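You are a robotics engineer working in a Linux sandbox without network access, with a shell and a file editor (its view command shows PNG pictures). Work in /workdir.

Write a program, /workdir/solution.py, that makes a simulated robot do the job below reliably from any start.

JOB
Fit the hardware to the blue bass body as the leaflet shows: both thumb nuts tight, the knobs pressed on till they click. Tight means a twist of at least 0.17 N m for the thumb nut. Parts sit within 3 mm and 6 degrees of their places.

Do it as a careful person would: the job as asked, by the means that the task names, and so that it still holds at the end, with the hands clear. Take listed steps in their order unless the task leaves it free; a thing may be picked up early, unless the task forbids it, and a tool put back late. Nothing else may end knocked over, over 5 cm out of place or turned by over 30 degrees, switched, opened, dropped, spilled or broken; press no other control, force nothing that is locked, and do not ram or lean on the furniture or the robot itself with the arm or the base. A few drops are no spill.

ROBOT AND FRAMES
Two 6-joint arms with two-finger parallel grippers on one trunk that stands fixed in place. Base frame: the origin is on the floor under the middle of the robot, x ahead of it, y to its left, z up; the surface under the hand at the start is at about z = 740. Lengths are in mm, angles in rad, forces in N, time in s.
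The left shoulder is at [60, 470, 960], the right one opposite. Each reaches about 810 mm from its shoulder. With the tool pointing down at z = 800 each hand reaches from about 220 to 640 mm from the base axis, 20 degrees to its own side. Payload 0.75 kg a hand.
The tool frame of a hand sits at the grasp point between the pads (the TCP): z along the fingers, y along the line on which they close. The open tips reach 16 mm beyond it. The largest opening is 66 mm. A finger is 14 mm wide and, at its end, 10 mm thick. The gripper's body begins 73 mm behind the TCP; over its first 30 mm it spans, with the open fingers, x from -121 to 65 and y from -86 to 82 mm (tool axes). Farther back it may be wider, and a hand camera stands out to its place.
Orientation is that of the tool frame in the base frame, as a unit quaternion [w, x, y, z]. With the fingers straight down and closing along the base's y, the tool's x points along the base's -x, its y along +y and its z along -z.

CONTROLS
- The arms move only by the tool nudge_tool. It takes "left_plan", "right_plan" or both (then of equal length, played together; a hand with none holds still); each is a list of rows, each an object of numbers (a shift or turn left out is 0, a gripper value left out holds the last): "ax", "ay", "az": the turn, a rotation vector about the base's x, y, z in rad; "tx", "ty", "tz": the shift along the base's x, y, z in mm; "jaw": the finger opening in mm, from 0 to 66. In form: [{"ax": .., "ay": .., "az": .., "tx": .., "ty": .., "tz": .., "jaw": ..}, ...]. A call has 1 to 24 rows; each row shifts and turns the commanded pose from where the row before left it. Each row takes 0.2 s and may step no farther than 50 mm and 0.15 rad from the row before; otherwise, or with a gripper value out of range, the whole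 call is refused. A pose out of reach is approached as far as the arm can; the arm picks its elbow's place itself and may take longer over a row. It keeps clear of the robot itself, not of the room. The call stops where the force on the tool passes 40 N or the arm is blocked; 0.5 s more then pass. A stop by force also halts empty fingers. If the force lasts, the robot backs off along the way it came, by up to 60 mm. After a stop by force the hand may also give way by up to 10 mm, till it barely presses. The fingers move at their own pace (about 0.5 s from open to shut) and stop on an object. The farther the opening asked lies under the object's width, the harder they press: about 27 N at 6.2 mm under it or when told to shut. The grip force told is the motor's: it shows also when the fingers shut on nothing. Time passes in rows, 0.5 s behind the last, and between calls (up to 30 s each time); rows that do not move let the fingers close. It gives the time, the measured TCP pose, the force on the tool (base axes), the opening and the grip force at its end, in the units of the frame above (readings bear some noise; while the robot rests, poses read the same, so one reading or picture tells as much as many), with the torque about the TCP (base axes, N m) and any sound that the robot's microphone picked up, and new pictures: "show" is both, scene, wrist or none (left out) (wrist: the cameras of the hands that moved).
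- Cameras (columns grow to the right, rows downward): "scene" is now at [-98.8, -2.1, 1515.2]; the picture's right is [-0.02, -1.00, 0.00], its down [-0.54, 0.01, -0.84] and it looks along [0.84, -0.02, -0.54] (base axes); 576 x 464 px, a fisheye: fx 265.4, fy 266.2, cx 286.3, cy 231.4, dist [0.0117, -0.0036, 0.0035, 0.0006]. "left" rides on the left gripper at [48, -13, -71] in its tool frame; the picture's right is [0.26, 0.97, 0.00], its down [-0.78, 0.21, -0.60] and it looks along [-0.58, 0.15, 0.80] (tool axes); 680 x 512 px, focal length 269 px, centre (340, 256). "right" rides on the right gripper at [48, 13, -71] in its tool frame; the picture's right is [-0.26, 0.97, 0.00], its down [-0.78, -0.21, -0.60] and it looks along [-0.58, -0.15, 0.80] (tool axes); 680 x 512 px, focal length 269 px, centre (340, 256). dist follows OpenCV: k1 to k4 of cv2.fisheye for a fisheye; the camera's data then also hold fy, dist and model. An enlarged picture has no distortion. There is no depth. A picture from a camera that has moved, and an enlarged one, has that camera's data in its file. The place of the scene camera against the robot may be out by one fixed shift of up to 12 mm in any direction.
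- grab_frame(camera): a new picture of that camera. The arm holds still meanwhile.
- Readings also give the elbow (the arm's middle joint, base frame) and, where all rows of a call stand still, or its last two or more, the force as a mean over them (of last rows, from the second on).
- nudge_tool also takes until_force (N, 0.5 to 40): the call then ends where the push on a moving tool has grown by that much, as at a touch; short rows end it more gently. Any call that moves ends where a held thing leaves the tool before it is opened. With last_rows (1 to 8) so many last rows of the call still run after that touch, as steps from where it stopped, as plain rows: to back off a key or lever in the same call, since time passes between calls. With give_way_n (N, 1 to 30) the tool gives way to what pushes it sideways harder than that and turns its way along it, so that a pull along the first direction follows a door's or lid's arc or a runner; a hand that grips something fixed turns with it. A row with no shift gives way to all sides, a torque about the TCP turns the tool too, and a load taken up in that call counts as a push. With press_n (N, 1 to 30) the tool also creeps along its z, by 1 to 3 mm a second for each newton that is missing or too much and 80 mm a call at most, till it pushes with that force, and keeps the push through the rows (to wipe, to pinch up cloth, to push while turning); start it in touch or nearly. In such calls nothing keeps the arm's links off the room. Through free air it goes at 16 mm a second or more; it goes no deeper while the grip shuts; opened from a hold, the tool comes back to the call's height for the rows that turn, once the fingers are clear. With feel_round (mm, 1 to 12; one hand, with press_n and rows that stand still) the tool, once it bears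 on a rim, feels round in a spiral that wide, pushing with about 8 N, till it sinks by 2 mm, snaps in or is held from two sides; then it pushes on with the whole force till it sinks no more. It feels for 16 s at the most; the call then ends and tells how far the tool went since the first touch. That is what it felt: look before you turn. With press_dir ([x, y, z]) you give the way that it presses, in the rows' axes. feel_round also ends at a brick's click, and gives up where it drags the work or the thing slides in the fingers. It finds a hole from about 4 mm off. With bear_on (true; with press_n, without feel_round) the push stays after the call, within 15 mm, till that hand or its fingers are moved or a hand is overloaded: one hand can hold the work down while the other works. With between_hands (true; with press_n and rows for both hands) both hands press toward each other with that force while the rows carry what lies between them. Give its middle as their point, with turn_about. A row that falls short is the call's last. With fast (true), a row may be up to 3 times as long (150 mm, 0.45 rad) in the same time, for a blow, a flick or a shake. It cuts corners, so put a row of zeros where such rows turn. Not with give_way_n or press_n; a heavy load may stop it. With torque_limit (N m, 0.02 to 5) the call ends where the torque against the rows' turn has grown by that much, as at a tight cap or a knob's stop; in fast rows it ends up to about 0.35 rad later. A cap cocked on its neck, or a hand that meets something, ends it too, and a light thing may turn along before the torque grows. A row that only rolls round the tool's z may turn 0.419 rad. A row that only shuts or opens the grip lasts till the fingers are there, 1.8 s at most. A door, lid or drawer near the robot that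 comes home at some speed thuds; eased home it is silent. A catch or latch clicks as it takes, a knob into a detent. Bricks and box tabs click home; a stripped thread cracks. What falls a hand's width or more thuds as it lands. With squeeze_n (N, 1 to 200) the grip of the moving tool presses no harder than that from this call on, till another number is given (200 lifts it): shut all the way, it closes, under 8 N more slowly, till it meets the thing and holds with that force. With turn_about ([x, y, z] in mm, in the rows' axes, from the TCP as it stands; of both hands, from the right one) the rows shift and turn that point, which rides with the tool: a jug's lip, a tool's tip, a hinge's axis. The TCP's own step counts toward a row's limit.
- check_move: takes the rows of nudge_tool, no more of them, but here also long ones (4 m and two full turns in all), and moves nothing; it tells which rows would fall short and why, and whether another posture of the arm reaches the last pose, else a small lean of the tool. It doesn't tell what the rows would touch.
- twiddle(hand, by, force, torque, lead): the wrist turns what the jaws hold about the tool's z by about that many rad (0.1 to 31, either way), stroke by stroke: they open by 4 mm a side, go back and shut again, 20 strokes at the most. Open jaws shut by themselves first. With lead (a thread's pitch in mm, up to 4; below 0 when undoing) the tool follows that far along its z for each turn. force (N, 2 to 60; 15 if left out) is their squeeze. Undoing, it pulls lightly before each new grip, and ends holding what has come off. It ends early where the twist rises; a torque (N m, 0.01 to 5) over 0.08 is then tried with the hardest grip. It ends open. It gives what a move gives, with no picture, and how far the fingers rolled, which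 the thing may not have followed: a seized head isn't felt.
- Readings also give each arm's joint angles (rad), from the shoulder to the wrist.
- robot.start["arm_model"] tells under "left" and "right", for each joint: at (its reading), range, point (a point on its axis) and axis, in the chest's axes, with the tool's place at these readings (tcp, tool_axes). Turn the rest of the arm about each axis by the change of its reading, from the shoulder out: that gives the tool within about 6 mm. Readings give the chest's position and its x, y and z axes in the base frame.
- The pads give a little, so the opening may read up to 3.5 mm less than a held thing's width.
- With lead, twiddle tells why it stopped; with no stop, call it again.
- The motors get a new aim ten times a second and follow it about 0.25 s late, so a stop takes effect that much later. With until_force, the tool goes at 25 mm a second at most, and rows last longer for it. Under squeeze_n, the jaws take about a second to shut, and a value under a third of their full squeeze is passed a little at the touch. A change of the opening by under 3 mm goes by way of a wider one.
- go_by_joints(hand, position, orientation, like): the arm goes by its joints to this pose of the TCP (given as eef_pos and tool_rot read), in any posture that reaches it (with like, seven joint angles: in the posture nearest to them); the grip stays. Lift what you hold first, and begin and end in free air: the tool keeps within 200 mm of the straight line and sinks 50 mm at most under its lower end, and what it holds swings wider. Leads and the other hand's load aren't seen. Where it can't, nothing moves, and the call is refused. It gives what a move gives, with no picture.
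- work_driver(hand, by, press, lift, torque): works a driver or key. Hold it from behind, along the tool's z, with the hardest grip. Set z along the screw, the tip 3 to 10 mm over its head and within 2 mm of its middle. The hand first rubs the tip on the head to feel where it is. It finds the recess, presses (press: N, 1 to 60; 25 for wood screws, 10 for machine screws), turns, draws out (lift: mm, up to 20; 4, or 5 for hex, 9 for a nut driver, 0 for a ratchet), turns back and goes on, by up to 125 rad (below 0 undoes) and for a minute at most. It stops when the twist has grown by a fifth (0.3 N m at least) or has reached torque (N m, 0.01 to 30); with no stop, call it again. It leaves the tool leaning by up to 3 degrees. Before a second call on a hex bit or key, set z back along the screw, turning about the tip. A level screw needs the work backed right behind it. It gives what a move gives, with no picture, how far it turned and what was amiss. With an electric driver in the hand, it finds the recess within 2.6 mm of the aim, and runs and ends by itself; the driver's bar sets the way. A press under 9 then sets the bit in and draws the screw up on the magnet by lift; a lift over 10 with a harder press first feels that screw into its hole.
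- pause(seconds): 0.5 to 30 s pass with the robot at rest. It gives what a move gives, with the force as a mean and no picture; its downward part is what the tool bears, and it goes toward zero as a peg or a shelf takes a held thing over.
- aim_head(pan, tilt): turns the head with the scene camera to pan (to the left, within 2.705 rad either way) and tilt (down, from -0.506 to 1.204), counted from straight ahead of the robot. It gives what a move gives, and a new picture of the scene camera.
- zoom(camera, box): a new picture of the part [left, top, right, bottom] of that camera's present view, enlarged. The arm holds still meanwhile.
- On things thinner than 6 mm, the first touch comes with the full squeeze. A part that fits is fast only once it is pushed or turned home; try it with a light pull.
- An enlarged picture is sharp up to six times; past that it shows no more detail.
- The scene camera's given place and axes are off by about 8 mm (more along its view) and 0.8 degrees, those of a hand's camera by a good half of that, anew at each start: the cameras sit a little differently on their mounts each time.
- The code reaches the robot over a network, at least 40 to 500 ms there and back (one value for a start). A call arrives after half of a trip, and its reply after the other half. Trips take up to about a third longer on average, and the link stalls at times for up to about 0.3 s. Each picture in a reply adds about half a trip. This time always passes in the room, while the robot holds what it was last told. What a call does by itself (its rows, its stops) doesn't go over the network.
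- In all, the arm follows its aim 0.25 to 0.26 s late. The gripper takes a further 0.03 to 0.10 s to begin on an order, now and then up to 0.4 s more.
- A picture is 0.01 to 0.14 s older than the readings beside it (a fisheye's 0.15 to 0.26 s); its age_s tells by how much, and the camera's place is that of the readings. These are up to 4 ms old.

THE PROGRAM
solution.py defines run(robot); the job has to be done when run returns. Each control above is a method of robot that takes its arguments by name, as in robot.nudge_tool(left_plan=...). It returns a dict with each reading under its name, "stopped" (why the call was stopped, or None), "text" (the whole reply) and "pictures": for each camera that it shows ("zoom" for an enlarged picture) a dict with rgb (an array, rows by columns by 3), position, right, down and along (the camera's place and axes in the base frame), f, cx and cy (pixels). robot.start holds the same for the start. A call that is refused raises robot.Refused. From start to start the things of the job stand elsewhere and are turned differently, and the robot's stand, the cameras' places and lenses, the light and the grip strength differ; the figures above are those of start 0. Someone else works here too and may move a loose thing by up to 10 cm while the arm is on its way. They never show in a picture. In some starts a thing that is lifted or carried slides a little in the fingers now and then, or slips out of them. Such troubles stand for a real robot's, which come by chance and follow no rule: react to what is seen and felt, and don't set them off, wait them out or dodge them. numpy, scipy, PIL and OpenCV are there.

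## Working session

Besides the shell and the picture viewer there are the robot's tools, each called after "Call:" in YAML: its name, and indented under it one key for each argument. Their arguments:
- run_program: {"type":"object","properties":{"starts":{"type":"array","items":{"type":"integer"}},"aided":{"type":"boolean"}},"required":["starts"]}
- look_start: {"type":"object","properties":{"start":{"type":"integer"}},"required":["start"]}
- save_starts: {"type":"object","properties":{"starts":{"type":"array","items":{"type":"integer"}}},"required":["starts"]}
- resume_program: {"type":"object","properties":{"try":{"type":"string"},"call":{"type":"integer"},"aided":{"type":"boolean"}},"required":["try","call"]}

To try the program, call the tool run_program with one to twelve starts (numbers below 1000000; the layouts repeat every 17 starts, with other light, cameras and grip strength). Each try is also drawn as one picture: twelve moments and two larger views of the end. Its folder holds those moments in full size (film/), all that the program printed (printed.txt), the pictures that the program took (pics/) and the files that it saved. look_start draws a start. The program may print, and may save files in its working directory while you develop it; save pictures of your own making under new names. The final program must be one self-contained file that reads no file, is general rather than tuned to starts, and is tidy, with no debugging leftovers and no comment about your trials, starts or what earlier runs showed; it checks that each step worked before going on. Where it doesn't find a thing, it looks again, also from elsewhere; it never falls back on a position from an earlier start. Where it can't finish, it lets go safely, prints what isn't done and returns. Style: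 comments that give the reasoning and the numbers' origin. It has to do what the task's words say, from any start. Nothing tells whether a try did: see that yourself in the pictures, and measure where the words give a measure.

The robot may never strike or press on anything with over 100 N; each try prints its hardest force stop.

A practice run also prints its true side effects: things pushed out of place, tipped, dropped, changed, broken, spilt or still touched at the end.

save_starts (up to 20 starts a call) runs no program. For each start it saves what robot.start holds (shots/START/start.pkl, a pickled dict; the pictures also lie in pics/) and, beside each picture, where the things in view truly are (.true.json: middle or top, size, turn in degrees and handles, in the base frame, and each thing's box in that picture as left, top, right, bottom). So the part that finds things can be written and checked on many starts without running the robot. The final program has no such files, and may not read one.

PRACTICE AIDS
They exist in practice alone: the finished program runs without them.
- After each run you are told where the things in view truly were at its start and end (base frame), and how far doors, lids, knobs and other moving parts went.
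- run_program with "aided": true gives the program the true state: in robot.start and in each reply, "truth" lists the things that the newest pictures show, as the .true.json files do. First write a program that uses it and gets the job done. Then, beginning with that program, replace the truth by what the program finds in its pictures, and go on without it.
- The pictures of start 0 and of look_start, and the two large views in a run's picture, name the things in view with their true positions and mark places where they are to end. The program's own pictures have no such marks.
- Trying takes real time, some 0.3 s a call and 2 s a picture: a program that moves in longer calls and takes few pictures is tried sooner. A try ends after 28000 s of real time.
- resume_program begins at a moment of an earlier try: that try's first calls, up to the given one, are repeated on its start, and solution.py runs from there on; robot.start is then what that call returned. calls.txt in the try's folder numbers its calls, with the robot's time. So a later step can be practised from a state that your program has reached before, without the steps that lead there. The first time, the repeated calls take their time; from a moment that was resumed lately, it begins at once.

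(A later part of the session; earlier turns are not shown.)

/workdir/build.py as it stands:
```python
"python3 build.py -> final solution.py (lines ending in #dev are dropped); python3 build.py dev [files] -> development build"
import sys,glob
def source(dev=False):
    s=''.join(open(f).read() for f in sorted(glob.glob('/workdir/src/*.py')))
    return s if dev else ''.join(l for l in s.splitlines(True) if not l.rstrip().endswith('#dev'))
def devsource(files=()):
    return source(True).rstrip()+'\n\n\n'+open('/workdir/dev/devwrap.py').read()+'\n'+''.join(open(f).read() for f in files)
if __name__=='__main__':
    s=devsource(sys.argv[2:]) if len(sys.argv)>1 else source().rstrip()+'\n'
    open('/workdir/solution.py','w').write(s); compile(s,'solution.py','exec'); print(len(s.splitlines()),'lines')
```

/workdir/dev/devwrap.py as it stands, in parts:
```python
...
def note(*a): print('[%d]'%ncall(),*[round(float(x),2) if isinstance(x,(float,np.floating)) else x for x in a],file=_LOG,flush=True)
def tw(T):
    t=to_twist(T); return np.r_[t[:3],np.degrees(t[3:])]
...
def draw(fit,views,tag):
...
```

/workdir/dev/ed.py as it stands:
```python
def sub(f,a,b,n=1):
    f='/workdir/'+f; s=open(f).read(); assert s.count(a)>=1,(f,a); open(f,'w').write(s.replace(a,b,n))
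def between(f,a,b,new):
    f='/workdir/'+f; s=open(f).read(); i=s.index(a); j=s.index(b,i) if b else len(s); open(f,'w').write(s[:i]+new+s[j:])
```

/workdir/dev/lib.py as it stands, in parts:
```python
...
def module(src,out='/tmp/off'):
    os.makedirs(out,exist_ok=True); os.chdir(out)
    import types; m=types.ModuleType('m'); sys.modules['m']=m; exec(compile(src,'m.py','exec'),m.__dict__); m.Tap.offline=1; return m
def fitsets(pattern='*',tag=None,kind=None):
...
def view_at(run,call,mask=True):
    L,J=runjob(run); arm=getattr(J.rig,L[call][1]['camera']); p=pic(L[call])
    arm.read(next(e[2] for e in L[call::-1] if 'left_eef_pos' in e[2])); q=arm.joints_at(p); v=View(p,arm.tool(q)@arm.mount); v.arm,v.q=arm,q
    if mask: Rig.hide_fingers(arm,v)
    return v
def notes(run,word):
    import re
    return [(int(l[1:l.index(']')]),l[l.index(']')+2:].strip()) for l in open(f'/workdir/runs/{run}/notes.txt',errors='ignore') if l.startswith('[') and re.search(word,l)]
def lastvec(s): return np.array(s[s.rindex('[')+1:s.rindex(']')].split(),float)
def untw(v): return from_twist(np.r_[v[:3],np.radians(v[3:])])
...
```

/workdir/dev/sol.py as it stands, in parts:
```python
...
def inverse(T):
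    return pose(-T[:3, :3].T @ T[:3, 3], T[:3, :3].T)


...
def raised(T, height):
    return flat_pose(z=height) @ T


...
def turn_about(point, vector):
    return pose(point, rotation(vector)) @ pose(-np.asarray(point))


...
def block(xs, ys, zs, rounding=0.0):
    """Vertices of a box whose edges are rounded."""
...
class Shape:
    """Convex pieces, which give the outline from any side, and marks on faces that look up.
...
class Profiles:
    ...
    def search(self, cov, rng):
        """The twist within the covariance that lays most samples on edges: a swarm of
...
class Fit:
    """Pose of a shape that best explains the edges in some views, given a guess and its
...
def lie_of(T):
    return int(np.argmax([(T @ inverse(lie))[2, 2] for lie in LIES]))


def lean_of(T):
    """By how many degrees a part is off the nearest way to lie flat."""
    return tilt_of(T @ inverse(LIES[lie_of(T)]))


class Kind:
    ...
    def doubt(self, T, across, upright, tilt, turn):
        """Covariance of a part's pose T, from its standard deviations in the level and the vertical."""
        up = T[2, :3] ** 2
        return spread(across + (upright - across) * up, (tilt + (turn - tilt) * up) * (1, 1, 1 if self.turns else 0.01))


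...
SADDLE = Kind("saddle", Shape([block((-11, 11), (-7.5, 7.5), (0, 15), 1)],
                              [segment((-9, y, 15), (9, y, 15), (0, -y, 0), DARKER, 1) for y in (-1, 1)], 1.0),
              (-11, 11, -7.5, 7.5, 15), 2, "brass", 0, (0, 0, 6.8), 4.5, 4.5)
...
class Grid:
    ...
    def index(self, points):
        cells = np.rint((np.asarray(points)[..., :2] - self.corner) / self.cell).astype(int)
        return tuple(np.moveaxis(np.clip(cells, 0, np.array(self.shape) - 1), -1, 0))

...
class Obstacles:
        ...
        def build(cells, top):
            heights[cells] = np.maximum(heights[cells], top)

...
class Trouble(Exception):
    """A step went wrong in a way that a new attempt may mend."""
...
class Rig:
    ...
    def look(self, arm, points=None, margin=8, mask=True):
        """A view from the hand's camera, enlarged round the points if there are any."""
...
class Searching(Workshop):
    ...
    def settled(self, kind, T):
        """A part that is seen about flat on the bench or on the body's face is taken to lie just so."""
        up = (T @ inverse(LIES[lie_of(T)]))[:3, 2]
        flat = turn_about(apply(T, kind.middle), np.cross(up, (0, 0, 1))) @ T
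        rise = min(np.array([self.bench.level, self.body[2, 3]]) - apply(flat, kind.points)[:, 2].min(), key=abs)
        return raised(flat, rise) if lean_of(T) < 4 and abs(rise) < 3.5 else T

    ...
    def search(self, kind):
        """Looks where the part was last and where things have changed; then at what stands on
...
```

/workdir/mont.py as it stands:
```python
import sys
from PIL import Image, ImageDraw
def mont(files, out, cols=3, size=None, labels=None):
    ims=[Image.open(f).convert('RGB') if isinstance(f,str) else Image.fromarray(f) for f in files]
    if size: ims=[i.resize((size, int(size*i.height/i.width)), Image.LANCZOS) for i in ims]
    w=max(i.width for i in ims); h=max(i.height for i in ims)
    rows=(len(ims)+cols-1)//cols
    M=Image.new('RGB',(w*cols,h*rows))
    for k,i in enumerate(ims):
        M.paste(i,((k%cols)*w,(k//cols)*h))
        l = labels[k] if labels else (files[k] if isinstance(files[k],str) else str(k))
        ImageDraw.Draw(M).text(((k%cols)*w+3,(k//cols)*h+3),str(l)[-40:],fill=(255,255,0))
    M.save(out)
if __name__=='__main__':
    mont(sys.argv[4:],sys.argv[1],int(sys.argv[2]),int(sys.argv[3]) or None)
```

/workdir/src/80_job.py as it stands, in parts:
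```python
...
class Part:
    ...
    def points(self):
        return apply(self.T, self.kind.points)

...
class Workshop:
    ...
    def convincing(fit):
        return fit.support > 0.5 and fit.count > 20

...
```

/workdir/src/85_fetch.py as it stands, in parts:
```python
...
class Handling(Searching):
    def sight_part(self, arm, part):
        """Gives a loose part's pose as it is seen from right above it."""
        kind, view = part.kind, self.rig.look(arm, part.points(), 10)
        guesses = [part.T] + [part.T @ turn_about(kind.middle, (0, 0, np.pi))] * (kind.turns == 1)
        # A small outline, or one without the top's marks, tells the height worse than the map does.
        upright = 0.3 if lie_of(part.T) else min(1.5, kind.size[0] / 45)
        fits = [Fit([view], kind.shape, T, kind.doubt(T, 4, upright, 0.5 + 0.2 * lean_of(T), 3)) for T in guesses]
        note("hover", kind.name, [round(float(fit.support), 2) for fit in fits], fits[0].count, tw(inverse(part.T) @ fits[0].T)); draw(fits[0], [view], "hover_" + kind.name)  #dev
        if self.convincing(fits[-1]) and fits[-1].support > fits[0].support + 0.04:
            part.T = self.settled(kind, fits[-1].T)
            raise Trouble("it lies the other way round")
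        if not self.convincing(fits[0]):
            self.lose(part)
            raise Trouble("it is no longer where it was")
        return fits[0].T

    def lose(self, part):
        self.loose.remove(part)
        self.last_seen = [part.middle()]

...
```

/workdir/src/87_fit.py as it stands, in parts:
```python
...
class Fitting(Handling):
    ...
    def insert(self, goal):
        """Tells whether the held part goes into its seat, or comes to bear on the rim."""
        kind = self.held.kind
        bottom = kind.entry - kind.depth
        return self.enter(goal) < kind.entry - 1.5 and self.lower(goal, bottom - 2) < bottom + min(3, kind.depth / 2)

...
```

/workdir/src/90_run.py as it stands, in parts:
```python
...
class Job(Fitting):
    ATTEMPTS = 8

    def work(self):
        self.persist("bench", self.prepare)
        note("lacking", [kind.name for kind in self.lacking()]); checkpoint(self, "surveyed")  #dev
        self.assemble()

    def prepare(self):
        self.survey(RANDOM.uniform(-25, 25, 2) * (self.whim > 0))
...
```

View /workdir/pics/m.png

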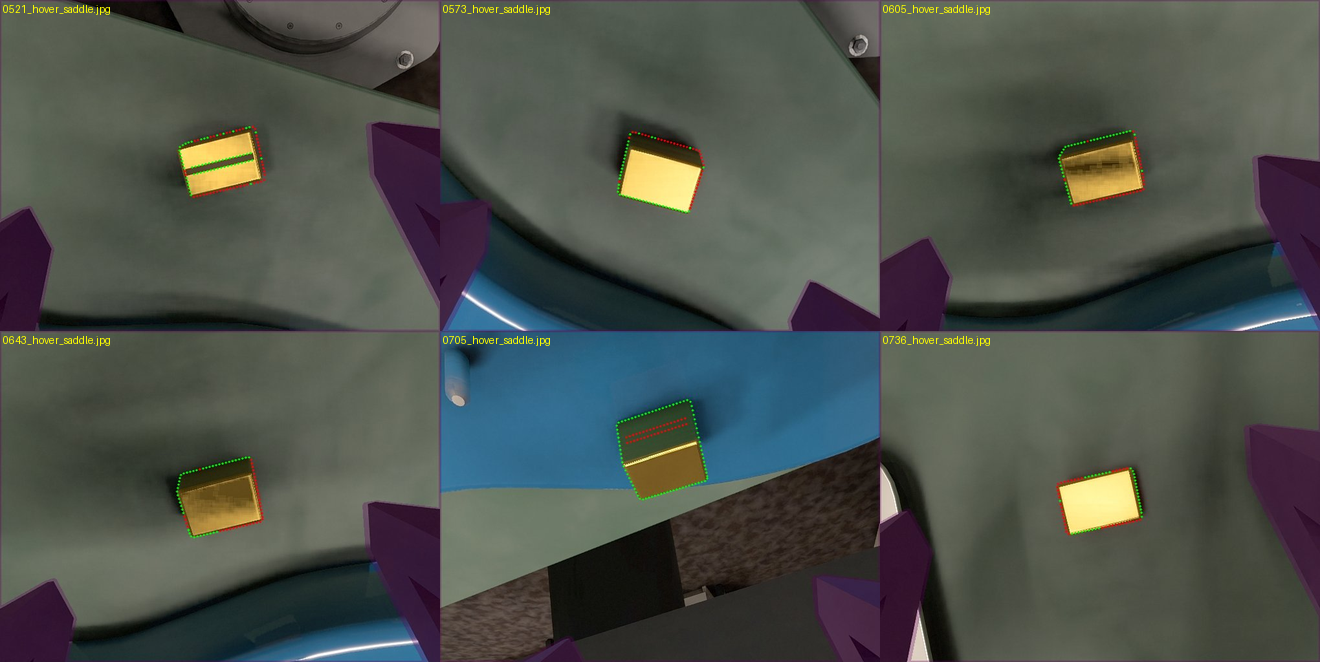

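```bash
cd /workdir && python3 - <<'E'
import re,glob,collections,numpy as np
for run in ('026','029'):
    d=collections.defaultdict(list); h=collections.defaultdict(list); sl=collections.defaultdict(list)
    for f in sorted(glob.glob('/workdir/runs/%s_*/notes.txt'%run)):
        kind=None
        for l in open(f,errors='ignore'):
            m=re.search(r'\] hover ([a-z ]+) \[([\d.]+)[^\]]*\] \d+ \[(.*)\]',l)
            if m: kind=m.group(1); first=True; d[kind].append([float(m.group(2))]+[float(x) for x in m.group(3).split()][:3])
            if '] slip' in l and first:
                v=[float(x) for x in re.findall(r'-?\d+\.\d*(?:e-?\d+)?',l.split('] slip')[1])]
                sl[kind].append(v[:3]); first=False
    print(run)
    for k,v in d.items():
        v=np.array(v); s=np.array(sl[k]); print('  %-14s'%k,len(v),'sup',np.percentile(v[:,0],[0,10,25,50]).round(2),'z',np.median(v[:,3]).round(1),'slip',np.median(s,0).round(1),(1.48*np.median(abs(s-np.median(s,0)),0)).round(1))
E
sed -n 1,200p dev/lib.py | head -80; sed -n 1,40p dev/t60.py
```

```text
026
  bridge         10 sup [0.77 0.86 0.91 0.93] z -0.4 slip [ 0.2 -0.  -0.4] [0.4 0.1 0.3]
  thumb nut      18 sup [0.75 0.8  0.81 0.83] z -1.4 slip [ 0.4 -0.1 -0.7] [0.5 0.  1. ]
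  saddle         67 sup [0.   0.65 0.73 0.8 ] z -1.2 slip [ 0.1 -0.  -1. ] [0.7 0.2 1.6]
  pickup         31 sup [0.92 0.95 0.97 0.99] z 0.2 slip [ 0.4 -0.  -0.3] [0.9 0.1 0.7]
  thumb rest     17 sup [0.67 0.72 0.79 0.95] z -0.4 slip [ 0.4  0.  -0.3] [0.9 0.1 1.3]
  battery        13 sup [0.79 0.88 0.88 0.94] z -0.7 slip [-0.1 -0.  -0.6] [0.6 0.2 0.5]
  control plate  8 sup [0.85 0.91 0.96 0.98] z -0.0 slip [-0.5 -0.1  0. ] [1.  0.1 0.2]
  knob           28 sup [0.68 0.74 0.82 0.92] z -1.0 slip [ 0.3 -0.1 -0.6] [0.8 0.1 0.8]
029
  bridge         11 sup [0.26 0.83 0.88 0.95] z -0.2 slip [ 0.6  0.1 -0.6] [0.4 0.1 0.5]
  thumb nut      26 sup [0.72 0.78 0.8  0.83] z -0.6 slip [ 0.5  0.  -0.9] [0.7 0.1 0.8]
  saddle         77 sup [0.47 0.62 0.71 0.83] z -0.2 slip [-0.3  0.1  0.2] [0.7 0.2 0.8]
  pickup         35 sup [0.86 0.96 1.   1.  ] z -0.1 slip [ 0.   0.  -0.2] [1.1 0.1 0.8]
  thumb rest     16 sup [0.72 0.84 0.89 0.96] z 0.1 slip [ 0.2  0.1 -0.4] [0.5 0.1 0.1]
  battery        9 sup [0.   0.66 0.87 0.89] z 0.0 slip [0.2 0.1 0.3] [1.  0.3 1. ]
  control plate  8 sup [0.94 0.95 0.97 0.97] z 0.3 slip [ 0.1  0.1 -0.1] [0.7 0.1 0.5]
  knob           29 sup [0.78 0.87 0.89 0.94] z -0.1 slip [ 0.2 -0.  -0.9] [0.7 0.2 0.8]
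import sys; sys.path.insert(0,'/workdir'); sys.path.insert(0,'/workdir/dev')
import build, pickle, glob, json, os
from PIL import Image
from mont import mont
open('/workdir/dev/sol.py','w').write(build.source())
from sol import *
np.set_printoptions(precision=2,suppress=True,linewidth=170)
def load(f):
    f=f.replace('.png','').replace('.json','')
    d=json.load(open(f+'.json')); d={k:(np.array(v) if isinstance(v,list) else v) for k,v in d.items()}
    d['rgb']=np.array(Image.open(f+'.png').convert('RGB')); d['name']=f
    return d
def save(im,f='/workdir/pics/m.png'): Image.fromarray(im).save(f)
def bright(im,g=.6): return (255*(im/255.)**g).astype(np.uint8)
def oldrun(run):
    "start dict and list of (camera, picture, readings, tag) of an exploration run"
    L=pickle.load(open(f'/workdir/runs/{run}/log.pkl','rb')); st=dict(L[0][2])
    st['pictures']={c:load(f'/workdir/runs/{run}/pics/000_{c}') for c in('left','right','scene')}
    fs=[f for f in sorted(glob.glob(f'/workdir/runs/{run}/pics/*.png')) if not os.path.basename(f).startswith('000')]
    E=[e for e in L[1:] if e[3]]; assert len(E)==len(fs),(len(E),len(fs))
    return st,[(e[1].get('camera','scene'),load(f),e[2],e[4]) for e,f in zip(E,fs)]
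def overlay(fit,views,k=0,g=.6):
    im=bright(views[k].rgb,g).copy(); im[views[k].open==0]=(im[views[k].open==0]*.6+[40,0,40]).astype(np.uint8)
    if fit.count:
        p=fit.profiles
        for u,m,v in zip(p.pixels,fit.matched,p.view_of):
            if v==k: cv2.circle(im,tuple((u*16).round().astype(int)),16,(0,255,0) if m else (255,0,0),-1,cv2.LINE_AA,4)
    return im
def rectify(view,T,xr,yr,z,s,step=None):
    X,Y=np.meshgrid(np.arange(xr[0],xr[1],1/s),np.arange(yr[1],yr[0],-1/s))
    im=sample(view.rgb,view.project(apply(T,np.stack([X,Y,np.full_like(X,z)],-1)))[0],cv2.INTER_CUBIC).copy()
    if step:
        for x in np.arange(np.ceil(xr[0]/step)*step,xr[1],step):
            c=int(round((x-xr[0])*s)); im[::4,c:c+1]=(255,255,0); cv2.putText(im,'%g'%x,(c,10),0,.35,(0,255,255))
        for y in np.arange(np.ceil(yr[0]/step)*step,yr[1],step):
            r=int(round((yr[1]-y)*s)); im[r:r+1,::4]=(255,255,0); cv2.putText(im,'%g'%y,(0,r),0,.35,(0,255,255))
    return im
def plot(series,f='/workdir/pics/m.png',w=1700,h=190):
    "series: list of panels, each a list of 1-d arrays"
    cols=[(255,80,80),(80,255,80),(90,160,255),(255,255,0),(255,0,255)]; out=[]
    for panel in series:
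        im=np.zeros((h,w,3),np.uint8); lo=min(np.nanmin(a) for a in panel); hi=max(np.nanmax(a) for a in panel)+1e-9
        st=10**np.floor(np.log10((hi-lo)/2)); st*=2 if (hi-lo)/st>10 else 1
        Y=lambda v:int(h-6-(v-lo)/(hi-lo)*(h-12))
        for g in np.arange(np.ceil(lo/st)*st,hi,st): im[Y(g)]=50; cv2.putText(im,'%g'%round(g,4),(0,Y(g)+4),0,.35,(200,200,200))
        for a,c in zip(panel,cols):
            p=[(int(35+k*(w-45)/max(1,len(a)-1)),Y(v)) for k,v in enumerate(a) if v==v]
            cv2.polylines(im,[np.array(p)],False,c,1,cv2.LINE_AA)
            for u in p: cv2.circle(im,u,2,c,-1)
        im[-1]=200; out.append(im)
    save(np.vstack(out),f)
def newrun(run):
    "calls of a run made with devwrap, pictures filled in lazily by pics()"
    L=pickle.load(open(f'/workdir/runs/{run}/log.pkl','rb'))
    fs=sorted(glob.glob(f'/workdir/runs/{run}/pics/*.png'),key=lambda f:int(os.path.basename(f).split('_')[0]))
    first=[f for f in fs if os.path.basename(f).startswith('000_')]; fs=[f for f in fs if f not in first]
    for c in L[0][2]['pictures']: L[0][2]['pictures'][c]['rgb']=np.zeros((512,680,3),np.uint8)
    E=[p for e in L[1:] for p in e[2]['pictures'].values()]
    if len(E)!=len(fs): print('pictures',len(E),'files',len(fs))
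    for p,f in zip(E,fs): p['file']=f
    return L
def pic(e):
    p=dict(list(e[2]['pictures'].values())[0]); p['rgb']=np.array(Image.open(p['file']).convert('RGB')); return p
class Replay:
    "serves the logged replies of a run in their order"
    class Refused(Exception): pass
    def __init__(s,run,first=0):
        s.L=newrun(run); s.k=first; s.start=s.L[0][2]
    def __getattr__(s,name):
        if name.startswith('__'): raise AttributeError(name)
        def f(**kw):
            s.k+=1; n,_,r=s.L[s.k]; assert n==name,(s.k,n,name); r=dict(r)
            r['pictures']={c:pic(s.L[s.k]) for c in r['pictures']}; return r
        return f
def module(src,out='/tmp/off'):
    os.makedirs(out,exist_ok=True); os.chdir(out)
    import types; m=types.ModuleType('m'); sys.modules['m']=m; exec(compile(src,'m.py','exec'),m.__dict__); m.Tap.offline=1; return m
def fitsets(pattern='*',tag=None,kind=None):
    out=[]
    for f in sorted(glob.glob(f'/workdir/dev/fits_{pattern}.pkl')):
# rebuilds the two views of each examine() of some runs
from lib import *
m=module(build.devsource([])); m.note=m.draw=lambda *a:None; os.chdir('/workdir')
out=[]
for run in sorted(os.path.basename(p) for p in glob.glob('/workdir/runs/'+sys.argv[1])):
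    L,_=runjob(run); ck=sorted(glob.glob(f'/workdir/runs/{run}/ckpt/*.pkl'))
    for c,l in notes(run,'RESULT (?!knob|thumb nut)'):
        J=m.restore([f for f in ck if int(f[-8:-4])<c][-1],None); seat=next(s for s in J.seats if s.part is None); J.held=None; seat.filled=True
        J.loose=[p for p in J.loose]
        z=[k for k in range(c,c-15,-1) if L[k][0]=='zoom'][:2][::-1]; views=[]
        for k in z:
            seq=[k-1,k]; J.rig.look=lambda *a,**kw:view_at(run,seq.pop(0)); v=J.seat_view(J.rig.right,J.sight_body(J.rig.right),seat)
            views.append(dict(jpg=cv2.imencode('.png',v.rgb)[1],f=v.f,centre=v.centre,camera=v.camera,open=np.packbits(v.open)))
        out.append(dict(tag='examine',run=run,call=c,kind=seat.kind.name,T=seat.pose(),views=views,was=l))
pickle.dump(out,open('/workdir/dev/fits_ex%s.pkl'%sys.argv[2],'wb')); print(len(out))
```

```bash
cd /workdir && sed -n 80,140p dev/lib.py; cat dev/devwrap.py | head -90
```

```text
    for f in sorted(glob.glob(f'/workdir/dev/fits_{pattern}.pkl')):
        for d in pickle.load(open(f,'rb')):
            if (tag is None or d['tag'] in tag) and (kind is None or d['kind']==kind):
                vs=[]
                for v in d['views']:
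                    rgb=cv2.imdecode(v['jpg'],1); w=View(dict(rgb=rgb,f=v['f'],cx=v['centre'][0],cy=v['centre'][1]),v['camera']); w.open=np.unpackbits(v['open'])[:w.open.size].reshape(w.open.shape); vs.append(w)
                d['views']=vs; out.append(d)
    return out
_runs={}
def runjob(run):
    "the log of a run and its calibrated job (first checkpoint)"
    if run not in _runs:
        if 'm' not in sys.modules: module(build.devsource([])); os.chdir('/workdir')
        m=sys.modules['m']; _runs[run]=newrun(run),m.restore(sorted(glob.glob(f'/workdir/runs/{run}/ckpt/*.pkl'))[0],None)
    return _runs[run]
def view_at(run,call,mask=True):
    L,J=runjob(run); arm=getattr(J.rig,L[call][1]['camera']); p=pic(L[call])
    arm.read(next(e[2] for e in L[call::-1] if 'left_eef_pos' in e[2])); q=arm.joints_at(p); v=View(p,arm.tool(q)@arm.mount); v.arm,v.q=arm,q
    if mask: Rig.hide_fingers(arm,v)
    return v
def notes(run,word):
    import re
    return [(int(l[1:l.index(']')]),l[l.index(']')+2:].strip()) for l in open(f'/workdir/runs/{run}/notes.txt',errors='ignore') if l.startswith('[') and re.search(word,l)]
def lastvec(s): return np.array(s[s.rindex('[')+1:s.rindex(']')].split(),float)
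def untw(v): return from_twist(np.r_[v[:3],np.radians(v[3:])])
def tw(T):
    t=to_twist(T); return np.r_[t[:3],np.degrees(t[3:])]
import pickle as _pickle, time as _time, traceback as _tb, os as _os, json as _json, io as _io
np.set_printoptions(precision=2,suppress=True,linewidth=200)
STATS=[]
_LOG=open('notes.txt','w')
class Tap:
    calls=[]; base=0
    def __init__(s,robot):
        s._r=robot; s.start=robot.start; s.Refused=robot.Refused
        Tap.calls=[('start',{},s._strip(robot.start))]; Tap.t0=_time.time()
    @staticmethod
    def _strip(r):
        r=dict(r); r['pictures']={c:{k:v for k,v in p.items() if k!='rgb'} for c,p in r.get('pictures',{}).items()}; return r
    def __getattr__(s,name):
        if name.startswith('__'): raise AttributeError(name)
        def f(**kw):
            r=getattr(s._r,name)(**kw); Tap.calls.append((name,kw,s._strip(r)))
            extra=[l for l in r['text'].split('\n') if not l.startswith(('left','right','time','chest','head','taken','truth','stops so far','stopped')) and 'of its own' not in l]
            if extra or r.get('stopped'): note('   !',name,r.get('stopped'),extra)
            if len(Tap.calls)%100==0: dump()
            return r
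        return f
def ncall(): return Tap.base+len(Tap.calls)-1
def note(*a): print('[%d]'%ncall(),*[round(float(x),2) if isinstance(x,(float,np.floating)) else x for x in a],file=_LOG,flush=True)
def tw(T):
    t=to_twist(T); return np.r_[t[:3],np.degrees(t[3:])]
def deg6(t): return np.r_[t[:3],np.degrees(t[3:])]
def dump():
    if not getattr(Tap,'offline',0): _pickle.dump(Tap.calls,open('log.pkl','wb'))
def _named(): return {id(v):k for k,v in globals().items() if not k.startswith('_') and (isinstance(v,type) and v.__module__==Tap.__module__ or type(v).__module__==Tap.__module__ and k.isupper())}
def checkpoint(job,tag=''):
    import gzip
    named=_named(); _os.makedirs('ckpt',exist_ok=True)
    class P(_pickle.Pickler):
        def persistent_id(s,o): return 'robot' if isinstance(o,Tap) else named.get(id(o))
    planner,job.planner=job.planner,None
    with gzip.open('ckpt/%04d.pkl'%ncall(),'wb',1) as f: P(f,2).dump(job)
    job.planner=planner
    note('CHECKPOINT',tag)
def restore(path,robot):
    import gzip
    class U(_pickle.Unpickler):
        def persistent_load(s,k): return robot if k=='robot' else globals()[k]
    job=U(gzip.open(path)).load()
    if job.planner is None and job.bench is not None: job.update()
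    return job
def resumed(robot):
    "the job of /workdir/dev/resume.txt if this try is a resumed one"
    if robot.start.get('time',0)<1: return None
    run,call=open('/workdir/dev/resume.txt').read().split(); Tap.base=int(call)
    return restore('/workdir/runs/%s/ckpt/%04d.pkl'%(run,int(call)),robot)
def guarded(main):
    def run(robot):
        try: main(Tap(robot))
        except Exception: note(_tb.format_exc()); print(_tb.format_exc()[-600:])
        finally: note('STATS',[(k,len(v),round(np.mean([x[0] for x in v]),1),round(np.mean([x[1]>1 for x in v]),2)) for k in sorted({round(x[2],2) for x in STATS}) for v in [[x for x in STATS if round(x[2],2)==k]]]); note('real %.0f s'%(_time.time()-Tap.t0)); dump()
    return run
def draw(fit,views,tag):
    from PIL import Image
    _os.makedirs('fits',exist_ok=True)
    for k,v in enumerate(views):
        im=(255*(v.rgb/255.)**.7).astype(np.uint8); im[v.open==0]=(im[v.open==0]*.7+[30,0,30]).astype(np.uint8)
        if hasattr(fit,'matched'):
            p=fit.profiles
            for u,m,w in zip(p.pixels,fit.matched,p.view_of):
                if w==k: cv2.circle(im,tuple((u*16).round().astype(int)),18,(0,255,0) if m else (255,0,0),-1,cv2.LINE_AA,4)
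        Image.fromarray(im).save('fits/%04d_%s%s.jpg'%(ncall(),tag.replace(' ','_'),k or ''),quality=85)
def drawmap(b):
    from PIL import Image
    H=b.loose; im=cv2.applyColorMap(np.clip(np.sqrt(H)*14,0,255).astype(np.uint8),cv2.COLORMAP_TURBO)[...,::-1].copy(); im[H==0]=0; im[(H==0)&~b.top]=60
    for sp in b.spots:
        box=cv2.boxPoints(cv2.minAreaRect(sp.xy.astype(np.float32))); cv2.polylines(im,[np.stack(b.grid.index(box)[::-1],1).astype(np.int32)],True,{'brass':(255,200,0),'dark':(255,0,255),'light':(255,255,255)}[sp.colour])
    _os.makedirs('fits',exist_ok=True); Image.fromarray(im[::-1,::-1]).save('fits/%04d_map.png'%ncall())
def rel(J,goal): a=J.held.arm; return tw(inverse(goal)@a.tool()@J.held.T)
def drawdiff(pair,step,changed):
    from PIL import Image
    _os.makedirs('fits',exist_ok=True); g=Grid(2.0); z=782
    ims=[(255*(g.seen(v,v.rgb,z)/255.)**.7).astype(np.uint8) for v in pair]; d=np.clip(step*500,0,255).astype(np.uint8); d[changed]=(255,0,0)
    c=g.index(pair[1].camera[:3,3]); y0=max(0,c[1]-210)
    Image.fromarray(np.hstack([i[30:330,y0:y0+420][::-1,::-1] for i in ims+[d]])).save('fits/%04d_diff%d.jpg'%(ncall(),int(-pair[1].camera[1,3])),quality=88)
def keep(tag,kind,point,views,J):
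    _os.makedirs('keep',exist_ok=True)
    vs=[dict(jpg=cv2.imencode('.jpg',v.rgb,[1,95])[1],f=v.f,centre=v.centre,camera=v.camera,open=np.packbits(v.open)) for v in views]
    _pickle.dump(dict(tag=tag,kind=kind.name,point=point,views=vs,ground=J.planner.obstacles.ground.astype(np.float16),body=J.body),open('keep/%04d.pkl'%ncall(),'wb'))
def st(J,goal,hold,r,tag):
    R=J.rig.right; T=R.tool(); tr=''
    if 'truth' in J.rig.robot.start:
        t=[x for x in J.rig.robot.grab_frame(camera='right').get('truth',[]) if 'nut' in x['name'] and np.linalg.norm(np.array(x['centre'][:2])-goal[:2,3])<20]
        tr=[(x['yaw'],x['centre'][2]) for x in t]
    note(tag,(apply(T,hold)-goal[:3,3]).round(1),'q6 %.3f'%R.q[5],'lead',(R.lead()*1000).round(),'tq',r['right_wrist_torque'][2],'F',r['right_ft_force'],R.width,R.grip,tr)
_run=main=run
```

```bash
cd /workdir && cat > dev/t64.py <<'E'
# how the saddle's outline is best modelled for the hover views
from lib import *
import re
m=module(build.devsource([])); m.note=m.draw=lambda *a:None; os.chdir('/workdir')
data=[]
for run in sorted(os.path.basename(p) for p in glob.glob('/workdir/runs/02[69]_*')):
    last=None
    for c,l in notes(run,r'\] (direct|hover) saddle'):
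        if l.startswith('direct'): last=untw(np.array(l[l.index('[')+1:l.index(']')].split(),float))
        elif last is not None and lie_of(last)==0 and float(re.search(r'\[([\d.]+)',l).group(1))>0.4:
            data.append((run,c,view_at(run,c),last@untw(lastvec(l)*(1,1,0,0,0,1))))
    _runs=sys.modules['lib']._runs; _runs.pop(run,None)
print(len(data))
for shrink,r in ((0,1),(0.15,1),(0.3,1),(0,1.6),(0.15,1.5)):
    s=shrink
    shape=Shape([block((-11+s,11-s),(-7.5+s,7.5-s),(0,15),r)],[SADDLE.shape.marks],1.0)
    A=[Fit([v],shape,T,SADDLE.doubt(T,2,4,.5,2)) for _,_,v,T in data]; B=[Fit([v],shape,T,SADDLE.doubt(T,2,.5,.5,2)) for _,_,v,T in data]
    z=np.array([(f.T-d[3])[2,3] for f,d in zip(A,data)])
    print(shrink,r,'free z',np.percentile(z,[10,50,90]).round(1),'sup',np.percentile([f.support for f in A],[0,10,25,50]).round(2),'tight',np.percentile([f.support for f in B],[0,10,25,50]).round(2),flush=True)
E
cd dev && timeout 550 python3 -W ignore t64.py
```

```text
130
0 1 free z [-9.5 -1.7  0.4] sup [0.63 0.75 0.81 0.89] tight [0.55 0.66 0.71 0.81]
0.15 1 free z [-8.4 -0.2  2.3] sup [0.63 0.78 0.83 0.9 ] tight [0.52 0.69 0.78 0.85]
0.3 1 free z [-6.5  1.4  4.3] sup [0.67 0.8  0.86 0.91] tight [0.51 0.73 0.82 0.89]
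0 1.6 free z [-8.8 -0.8  1.9] sup [0.62 0.78 0.85 0.91] tight [0.49 0.67 0.74 0.83]
0.15 1.5 free z [-8.2  0.7  3.5] sup [0.69 0.8  0.86 0.91] tight [0.52 0.7  0.8  0.87]
```

```bash
cd /workdir && (cd dev && timeout 400 python3 -W ignore t60.py '029_*' 29) && cat > dev/t65.py <<'E'
from lib import *
D=fitsets('ex2[69]',kind='saddle'); print(len(D))
for s in (0,0.2):
    shape=Shape([block((-11+s,11-s),(-7.5+s,7.5-s),(0,15),1)],[SADDLE.shape.marks],1.0); R=[]
    for d in D:
        sup=lambda T:np.mean([Fit([v],shape,T,SADDLE.doubt(T,1.3,.7,1,1.5)).support for v in d['views']])
        P=max(sup(raised(d['T'],2.1)@turn_about(SADDLE.middle,t)) for t in np.radians([(19,0,0),(-19,0,0),(0,11,0),(0,-11,0)]))
        f=Fit(d['views'],Shape(shape.pieces,[shape.marks],shape.step,floor=-d['T'][2,3]-4),d['T'],SADDLE.doubt(d['T'],1,1,1.5,1.5))
        R.append((P-sup(d['T']),sup(d['T']),f.support,(f.T-d['T'])[2,3]))
    R=np.array(R); print(s,'margin top',np.sort(R[:,0])[-6:],'med',np.median(R[:,0]).round(2),'sup',np.percentile(R[:,1],[0,10,50]),'joint',np.percentile(R[:,2],[0,10,50]),'z',np.percentile(R[:,3],[10,50,90]),flush=True)
E
cd dev && timeout 170 python3 -W ignore t65.py
```

```text
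81
64
0 margin top [-0.02 -0.01 -0.01  0.    0.01  0.22] med -0.07 sup [0.67 0.85 0.95] joint [0.65 0.75 0.87] z [-0.45  0.41  0.95]
0.2 margin top [0.01 0.02 0.03 0.04 0.04 0.29] med -0.04 sup [0.65 0.85 0.92] joint [0.65 0.74 0.82] z [-0.34  0.63  1.26]
```

```bash
cd /workdir && cat > /tmp/e4.py <<'E'
import sys; sys.path.insert(0,'/workdir/dev')
from ed import *
between('src/85_fetch.py','''        kind, view = part.kind, self.rig.look(arm, part.points(), 10)''','''    def lose(self''','''        kind, view, fallen = part.kind, self.rig.look(arm, part.points(), 10), lie_of(part.T) > 0

        def fitted(T, height):
            return Fit([view], kind.shape, T, kind.doubt(T, 4, height, 0.5 + 0.2 * lean_of(T), 3))

        # A small outline, or one without the top's marks, tells the height worse than the map does.
        height = 0.3 if fallen else min(1.5, kind.size[0] / 45)
        fit = fitted(part.T, height)
        note("hover", kind.name, [round(float(fit.support), 2)], fit.count, tw(inverse(part.T) @ fit.T)); draw(fit, [view], "hover_" + kind.name)  #dev
        for turn, margin in [((0, 0, np.pi), 0.04)] * (kind.turns == 1) + [((np.pi, 0, 0), 0.15)] * fallen:
            other = fitted(part.T @ turn_about(kind.middle, turn), height)
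            if self.convincing(other) and other.support > fit.support + margin:
                part.T = self.settled(kind, other.T)
                raise Trouble("it lies the other way round")
        # Dark bevels make a part look smaller, which a greater distance makes up for.
        if not self.convincing(fit) and not self.convincing(fitted(fit.T, 4)):
            self.lose(part)
            raise Trouble("it is no longer where it was")
        return fit.T

''')
sub('src/90_run.py','ATTEMPTS = 8','ATTEMPTS = 12')
E
python3 /tmp/e4.py; for s in 89 95; do echo == $s; dev/r.sh 029_start$s 0 99999 150 | grep -a -A7 TROUBLE | grep -av "grip at\|width\|set down" | head -50; done
```

```text
== 89
[113] TROUBLE bridge stopped in row 7 (right hand): the held thing left the tool; the commanded pose is now the measured one
[121] located bridge 1169 266 lie 0 [365.9 -380.7 740.5 -0.1 0.2 -6.2] [(439, 5), (392, 5), (392, 5)]
[125] relay right 8.5 8.5 [478.6 -516.1 741.1 0 0 20 ] tilt 0.0 lands 0.0 0
[127] hover bridge [0.8, 0.6] 389 [0.0 1.0 -0.4 0.1 0.2 0.0]
[146] hover bridge [0.9, 0.4] 423 [-0.4 -0.5 -1.6 -0.0 0.0 0 ]
--
[530] TROUBLE saddle stopped in row 8 (right hand): the held thing left the tool; the commanded pose is now the measured one
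[538] located saddle 341 9 lie 0 [377.8 -40.0 783.4 -0.3 0.6 165.9] [(332, 0), (248, 0), (245, 0)]
[545] hover saddle [0.9] 112 [0.6 -0.8 0.0 0.4 -0.2 -0.0]
[558] IN saddle 0
[578] relay left 1.4 0.0 [360 -60 783.1 0 0 100 ] tilt 10.0 lands 0.0 0
[580] hover pickup [0.9] 205 [0.1 -0.2 -0.2 0.3 -0.1 0.1 ]
--
[614] TROUBLE pickup stopped in row 1 (right hand): the held thing left the tool; the commanded pose is now the measured one
[623] located pickup 623 39 lie 0 [436.8 -224.6 776.0 -18.2 0.3 -0.6] [(580, 0), (540, 0), (333, 5)]
[627] relay right 17.1 17.1 [460 -500 741.1 0 0 120 ] tilt 0.0 lands 0.0 0
[629] hover pickup [1.0] 215 [0.2 0.1 -0.3 -1.0 0.3 0.1]
[634] TROUBLE pickup stopped in row 10 (right hand): the held thing left the tool; the commanded pose is now the measured one
[642] located pickup 650 12 lie 0 [457.1 -258.7 785.5 -0.9 12.4 168.3] [(638, 0), (638, 0), (359, 5)]
[648] hover pickup [1.0] 219 [0.2 -0.4 -0.5 -0.2 -0.3 0.2]
[653] TROUBLE pickup stopped in row 4 (right hand): the held thing left the tool; the commanded pose is now the measured one
[661] located pickup 645 16 lie 0 [455.1 -259.3 785.6 -0.9 12.4 168.0] [(629, 0), (629, 0), (331, 5)]
[667] hover pickup [0.9] 207 [0.0 -0.8 -0.6 0.2 -0.4 -0.0]
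[681] IN pickup 0
[695] relay left 2.5 1.2 [360 -60 783.1 0 0 -80 ] tilt -10.0 lands 0.0 0
[697] hover pickup [1.0] 213 [-0.2 0.5 0.5 0.2 -0.2 0.0]
== 95
[151] TROUBLE nut stopped in row 1 (right hand): the held thing left the tool; the commanded pose is now the measured one
[161] located nut 274 52 lie 0 [250.3 -271.7 740.7 0.3 -1.0 -180 ] [(222, 0), (218, 0), (42, 5)]
[168] hover nut [0.8] 97 [0.4 0.1 -0.9 -0.1 0 -0 ]
[183] IN nut 0
[249] relay right 3.0 3.0 [400 -440 740.7 0 0 -90 ] tilt -35.0 lands 0.0 0
[251] hover nut [0.8] 91 [0.0 0.1 -0.3 0.0 -0.1 0 ]
--
[260] TROUBLE nut stopped in row 7 (right hand): the held thing left the tool; the commanded pose is now the measured one
[270] located nut 284 49 lie 0 [283.0 -581.6 739.9 0.5 -0.2 0 ] [(235, 0), (235, 0), (31, 5)]
[274] relay right 3.1 3.1 [420 -460 740.7 0 0 -90 ] tilt -35.0 lands 0.0 0
[276] hover nut [0.8] 91 [-0.3 -0.2 -0.5 0.0 0.0 0 ]
[281] TROUBLE nut stopped in row 1 (right hand): the held thing left the tool; the commanded pose is now the measured one
[290] located nut 286 47 lie 0 [286.7 -583.1 740.9 -1.9 -0.3 179.9] [(237, 0), (231, 0), (59, 5)]
[295] relay right 2.6 2.4 [400 -460 740.7 0 0 90 ] tilt -24.0 lands 0.0 0
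[297] hover nut [0.8] 94 [0.1 -0.2 -0.6 0.0 -0.1 0 ]
[317] hover nut [0.8] 93 [0.0 1.0 -0.5 0.2 -0.1 -0 ]
--
[428] TROUBLE saddle stopped in row 7 (left hand): the held thing left the tool; the commanded pose is now the measured one
[437] located saddle 63 109 lie 3 [429.1 105.2 748.3 0.9 81.8 -39.0] [(-46, 4), (-47, 3), (-58, 5)]
[443] changes []
[450] located saddle 158 2 lie 5 [432.4 104.4 755.2 -146 101.7 -0.9] [(156, 5), (152, 1), (150, 2)]
[455] relay left 14.7 6.1 [340 0 782.7 0 0 -80 ] tilt -24.0 lands 108.0 2
[457] hover saddle [0.8] 60 [-0.3 -0.0 -0.2 0.0 -0 0 ]
--
[498] TROUBLE saddle stopped in row 1 (left hand): the held thing left the tool; the commanded pose is now the measured one
[508] located saddle 237 4 lie 5 [331.3 4.6 796.8 -132.1 121.4 -2.4] [(202, 2), (195, 1), (182, 2)]
[512] relay left 13.4 6.6 [360 0 782.7 0 0 40 ] tilt -35.0 lands 95.0 3
[514] hover saddle [0.8] 65 [1.4 0.5 -0 0.1 0.0 -0.5]
[544] located saddle 329 21 lie 0 [378.5 9.4 781.6 0.7 0.4 40.8] [(306, 0), (302, 0), (204, 2)]
```

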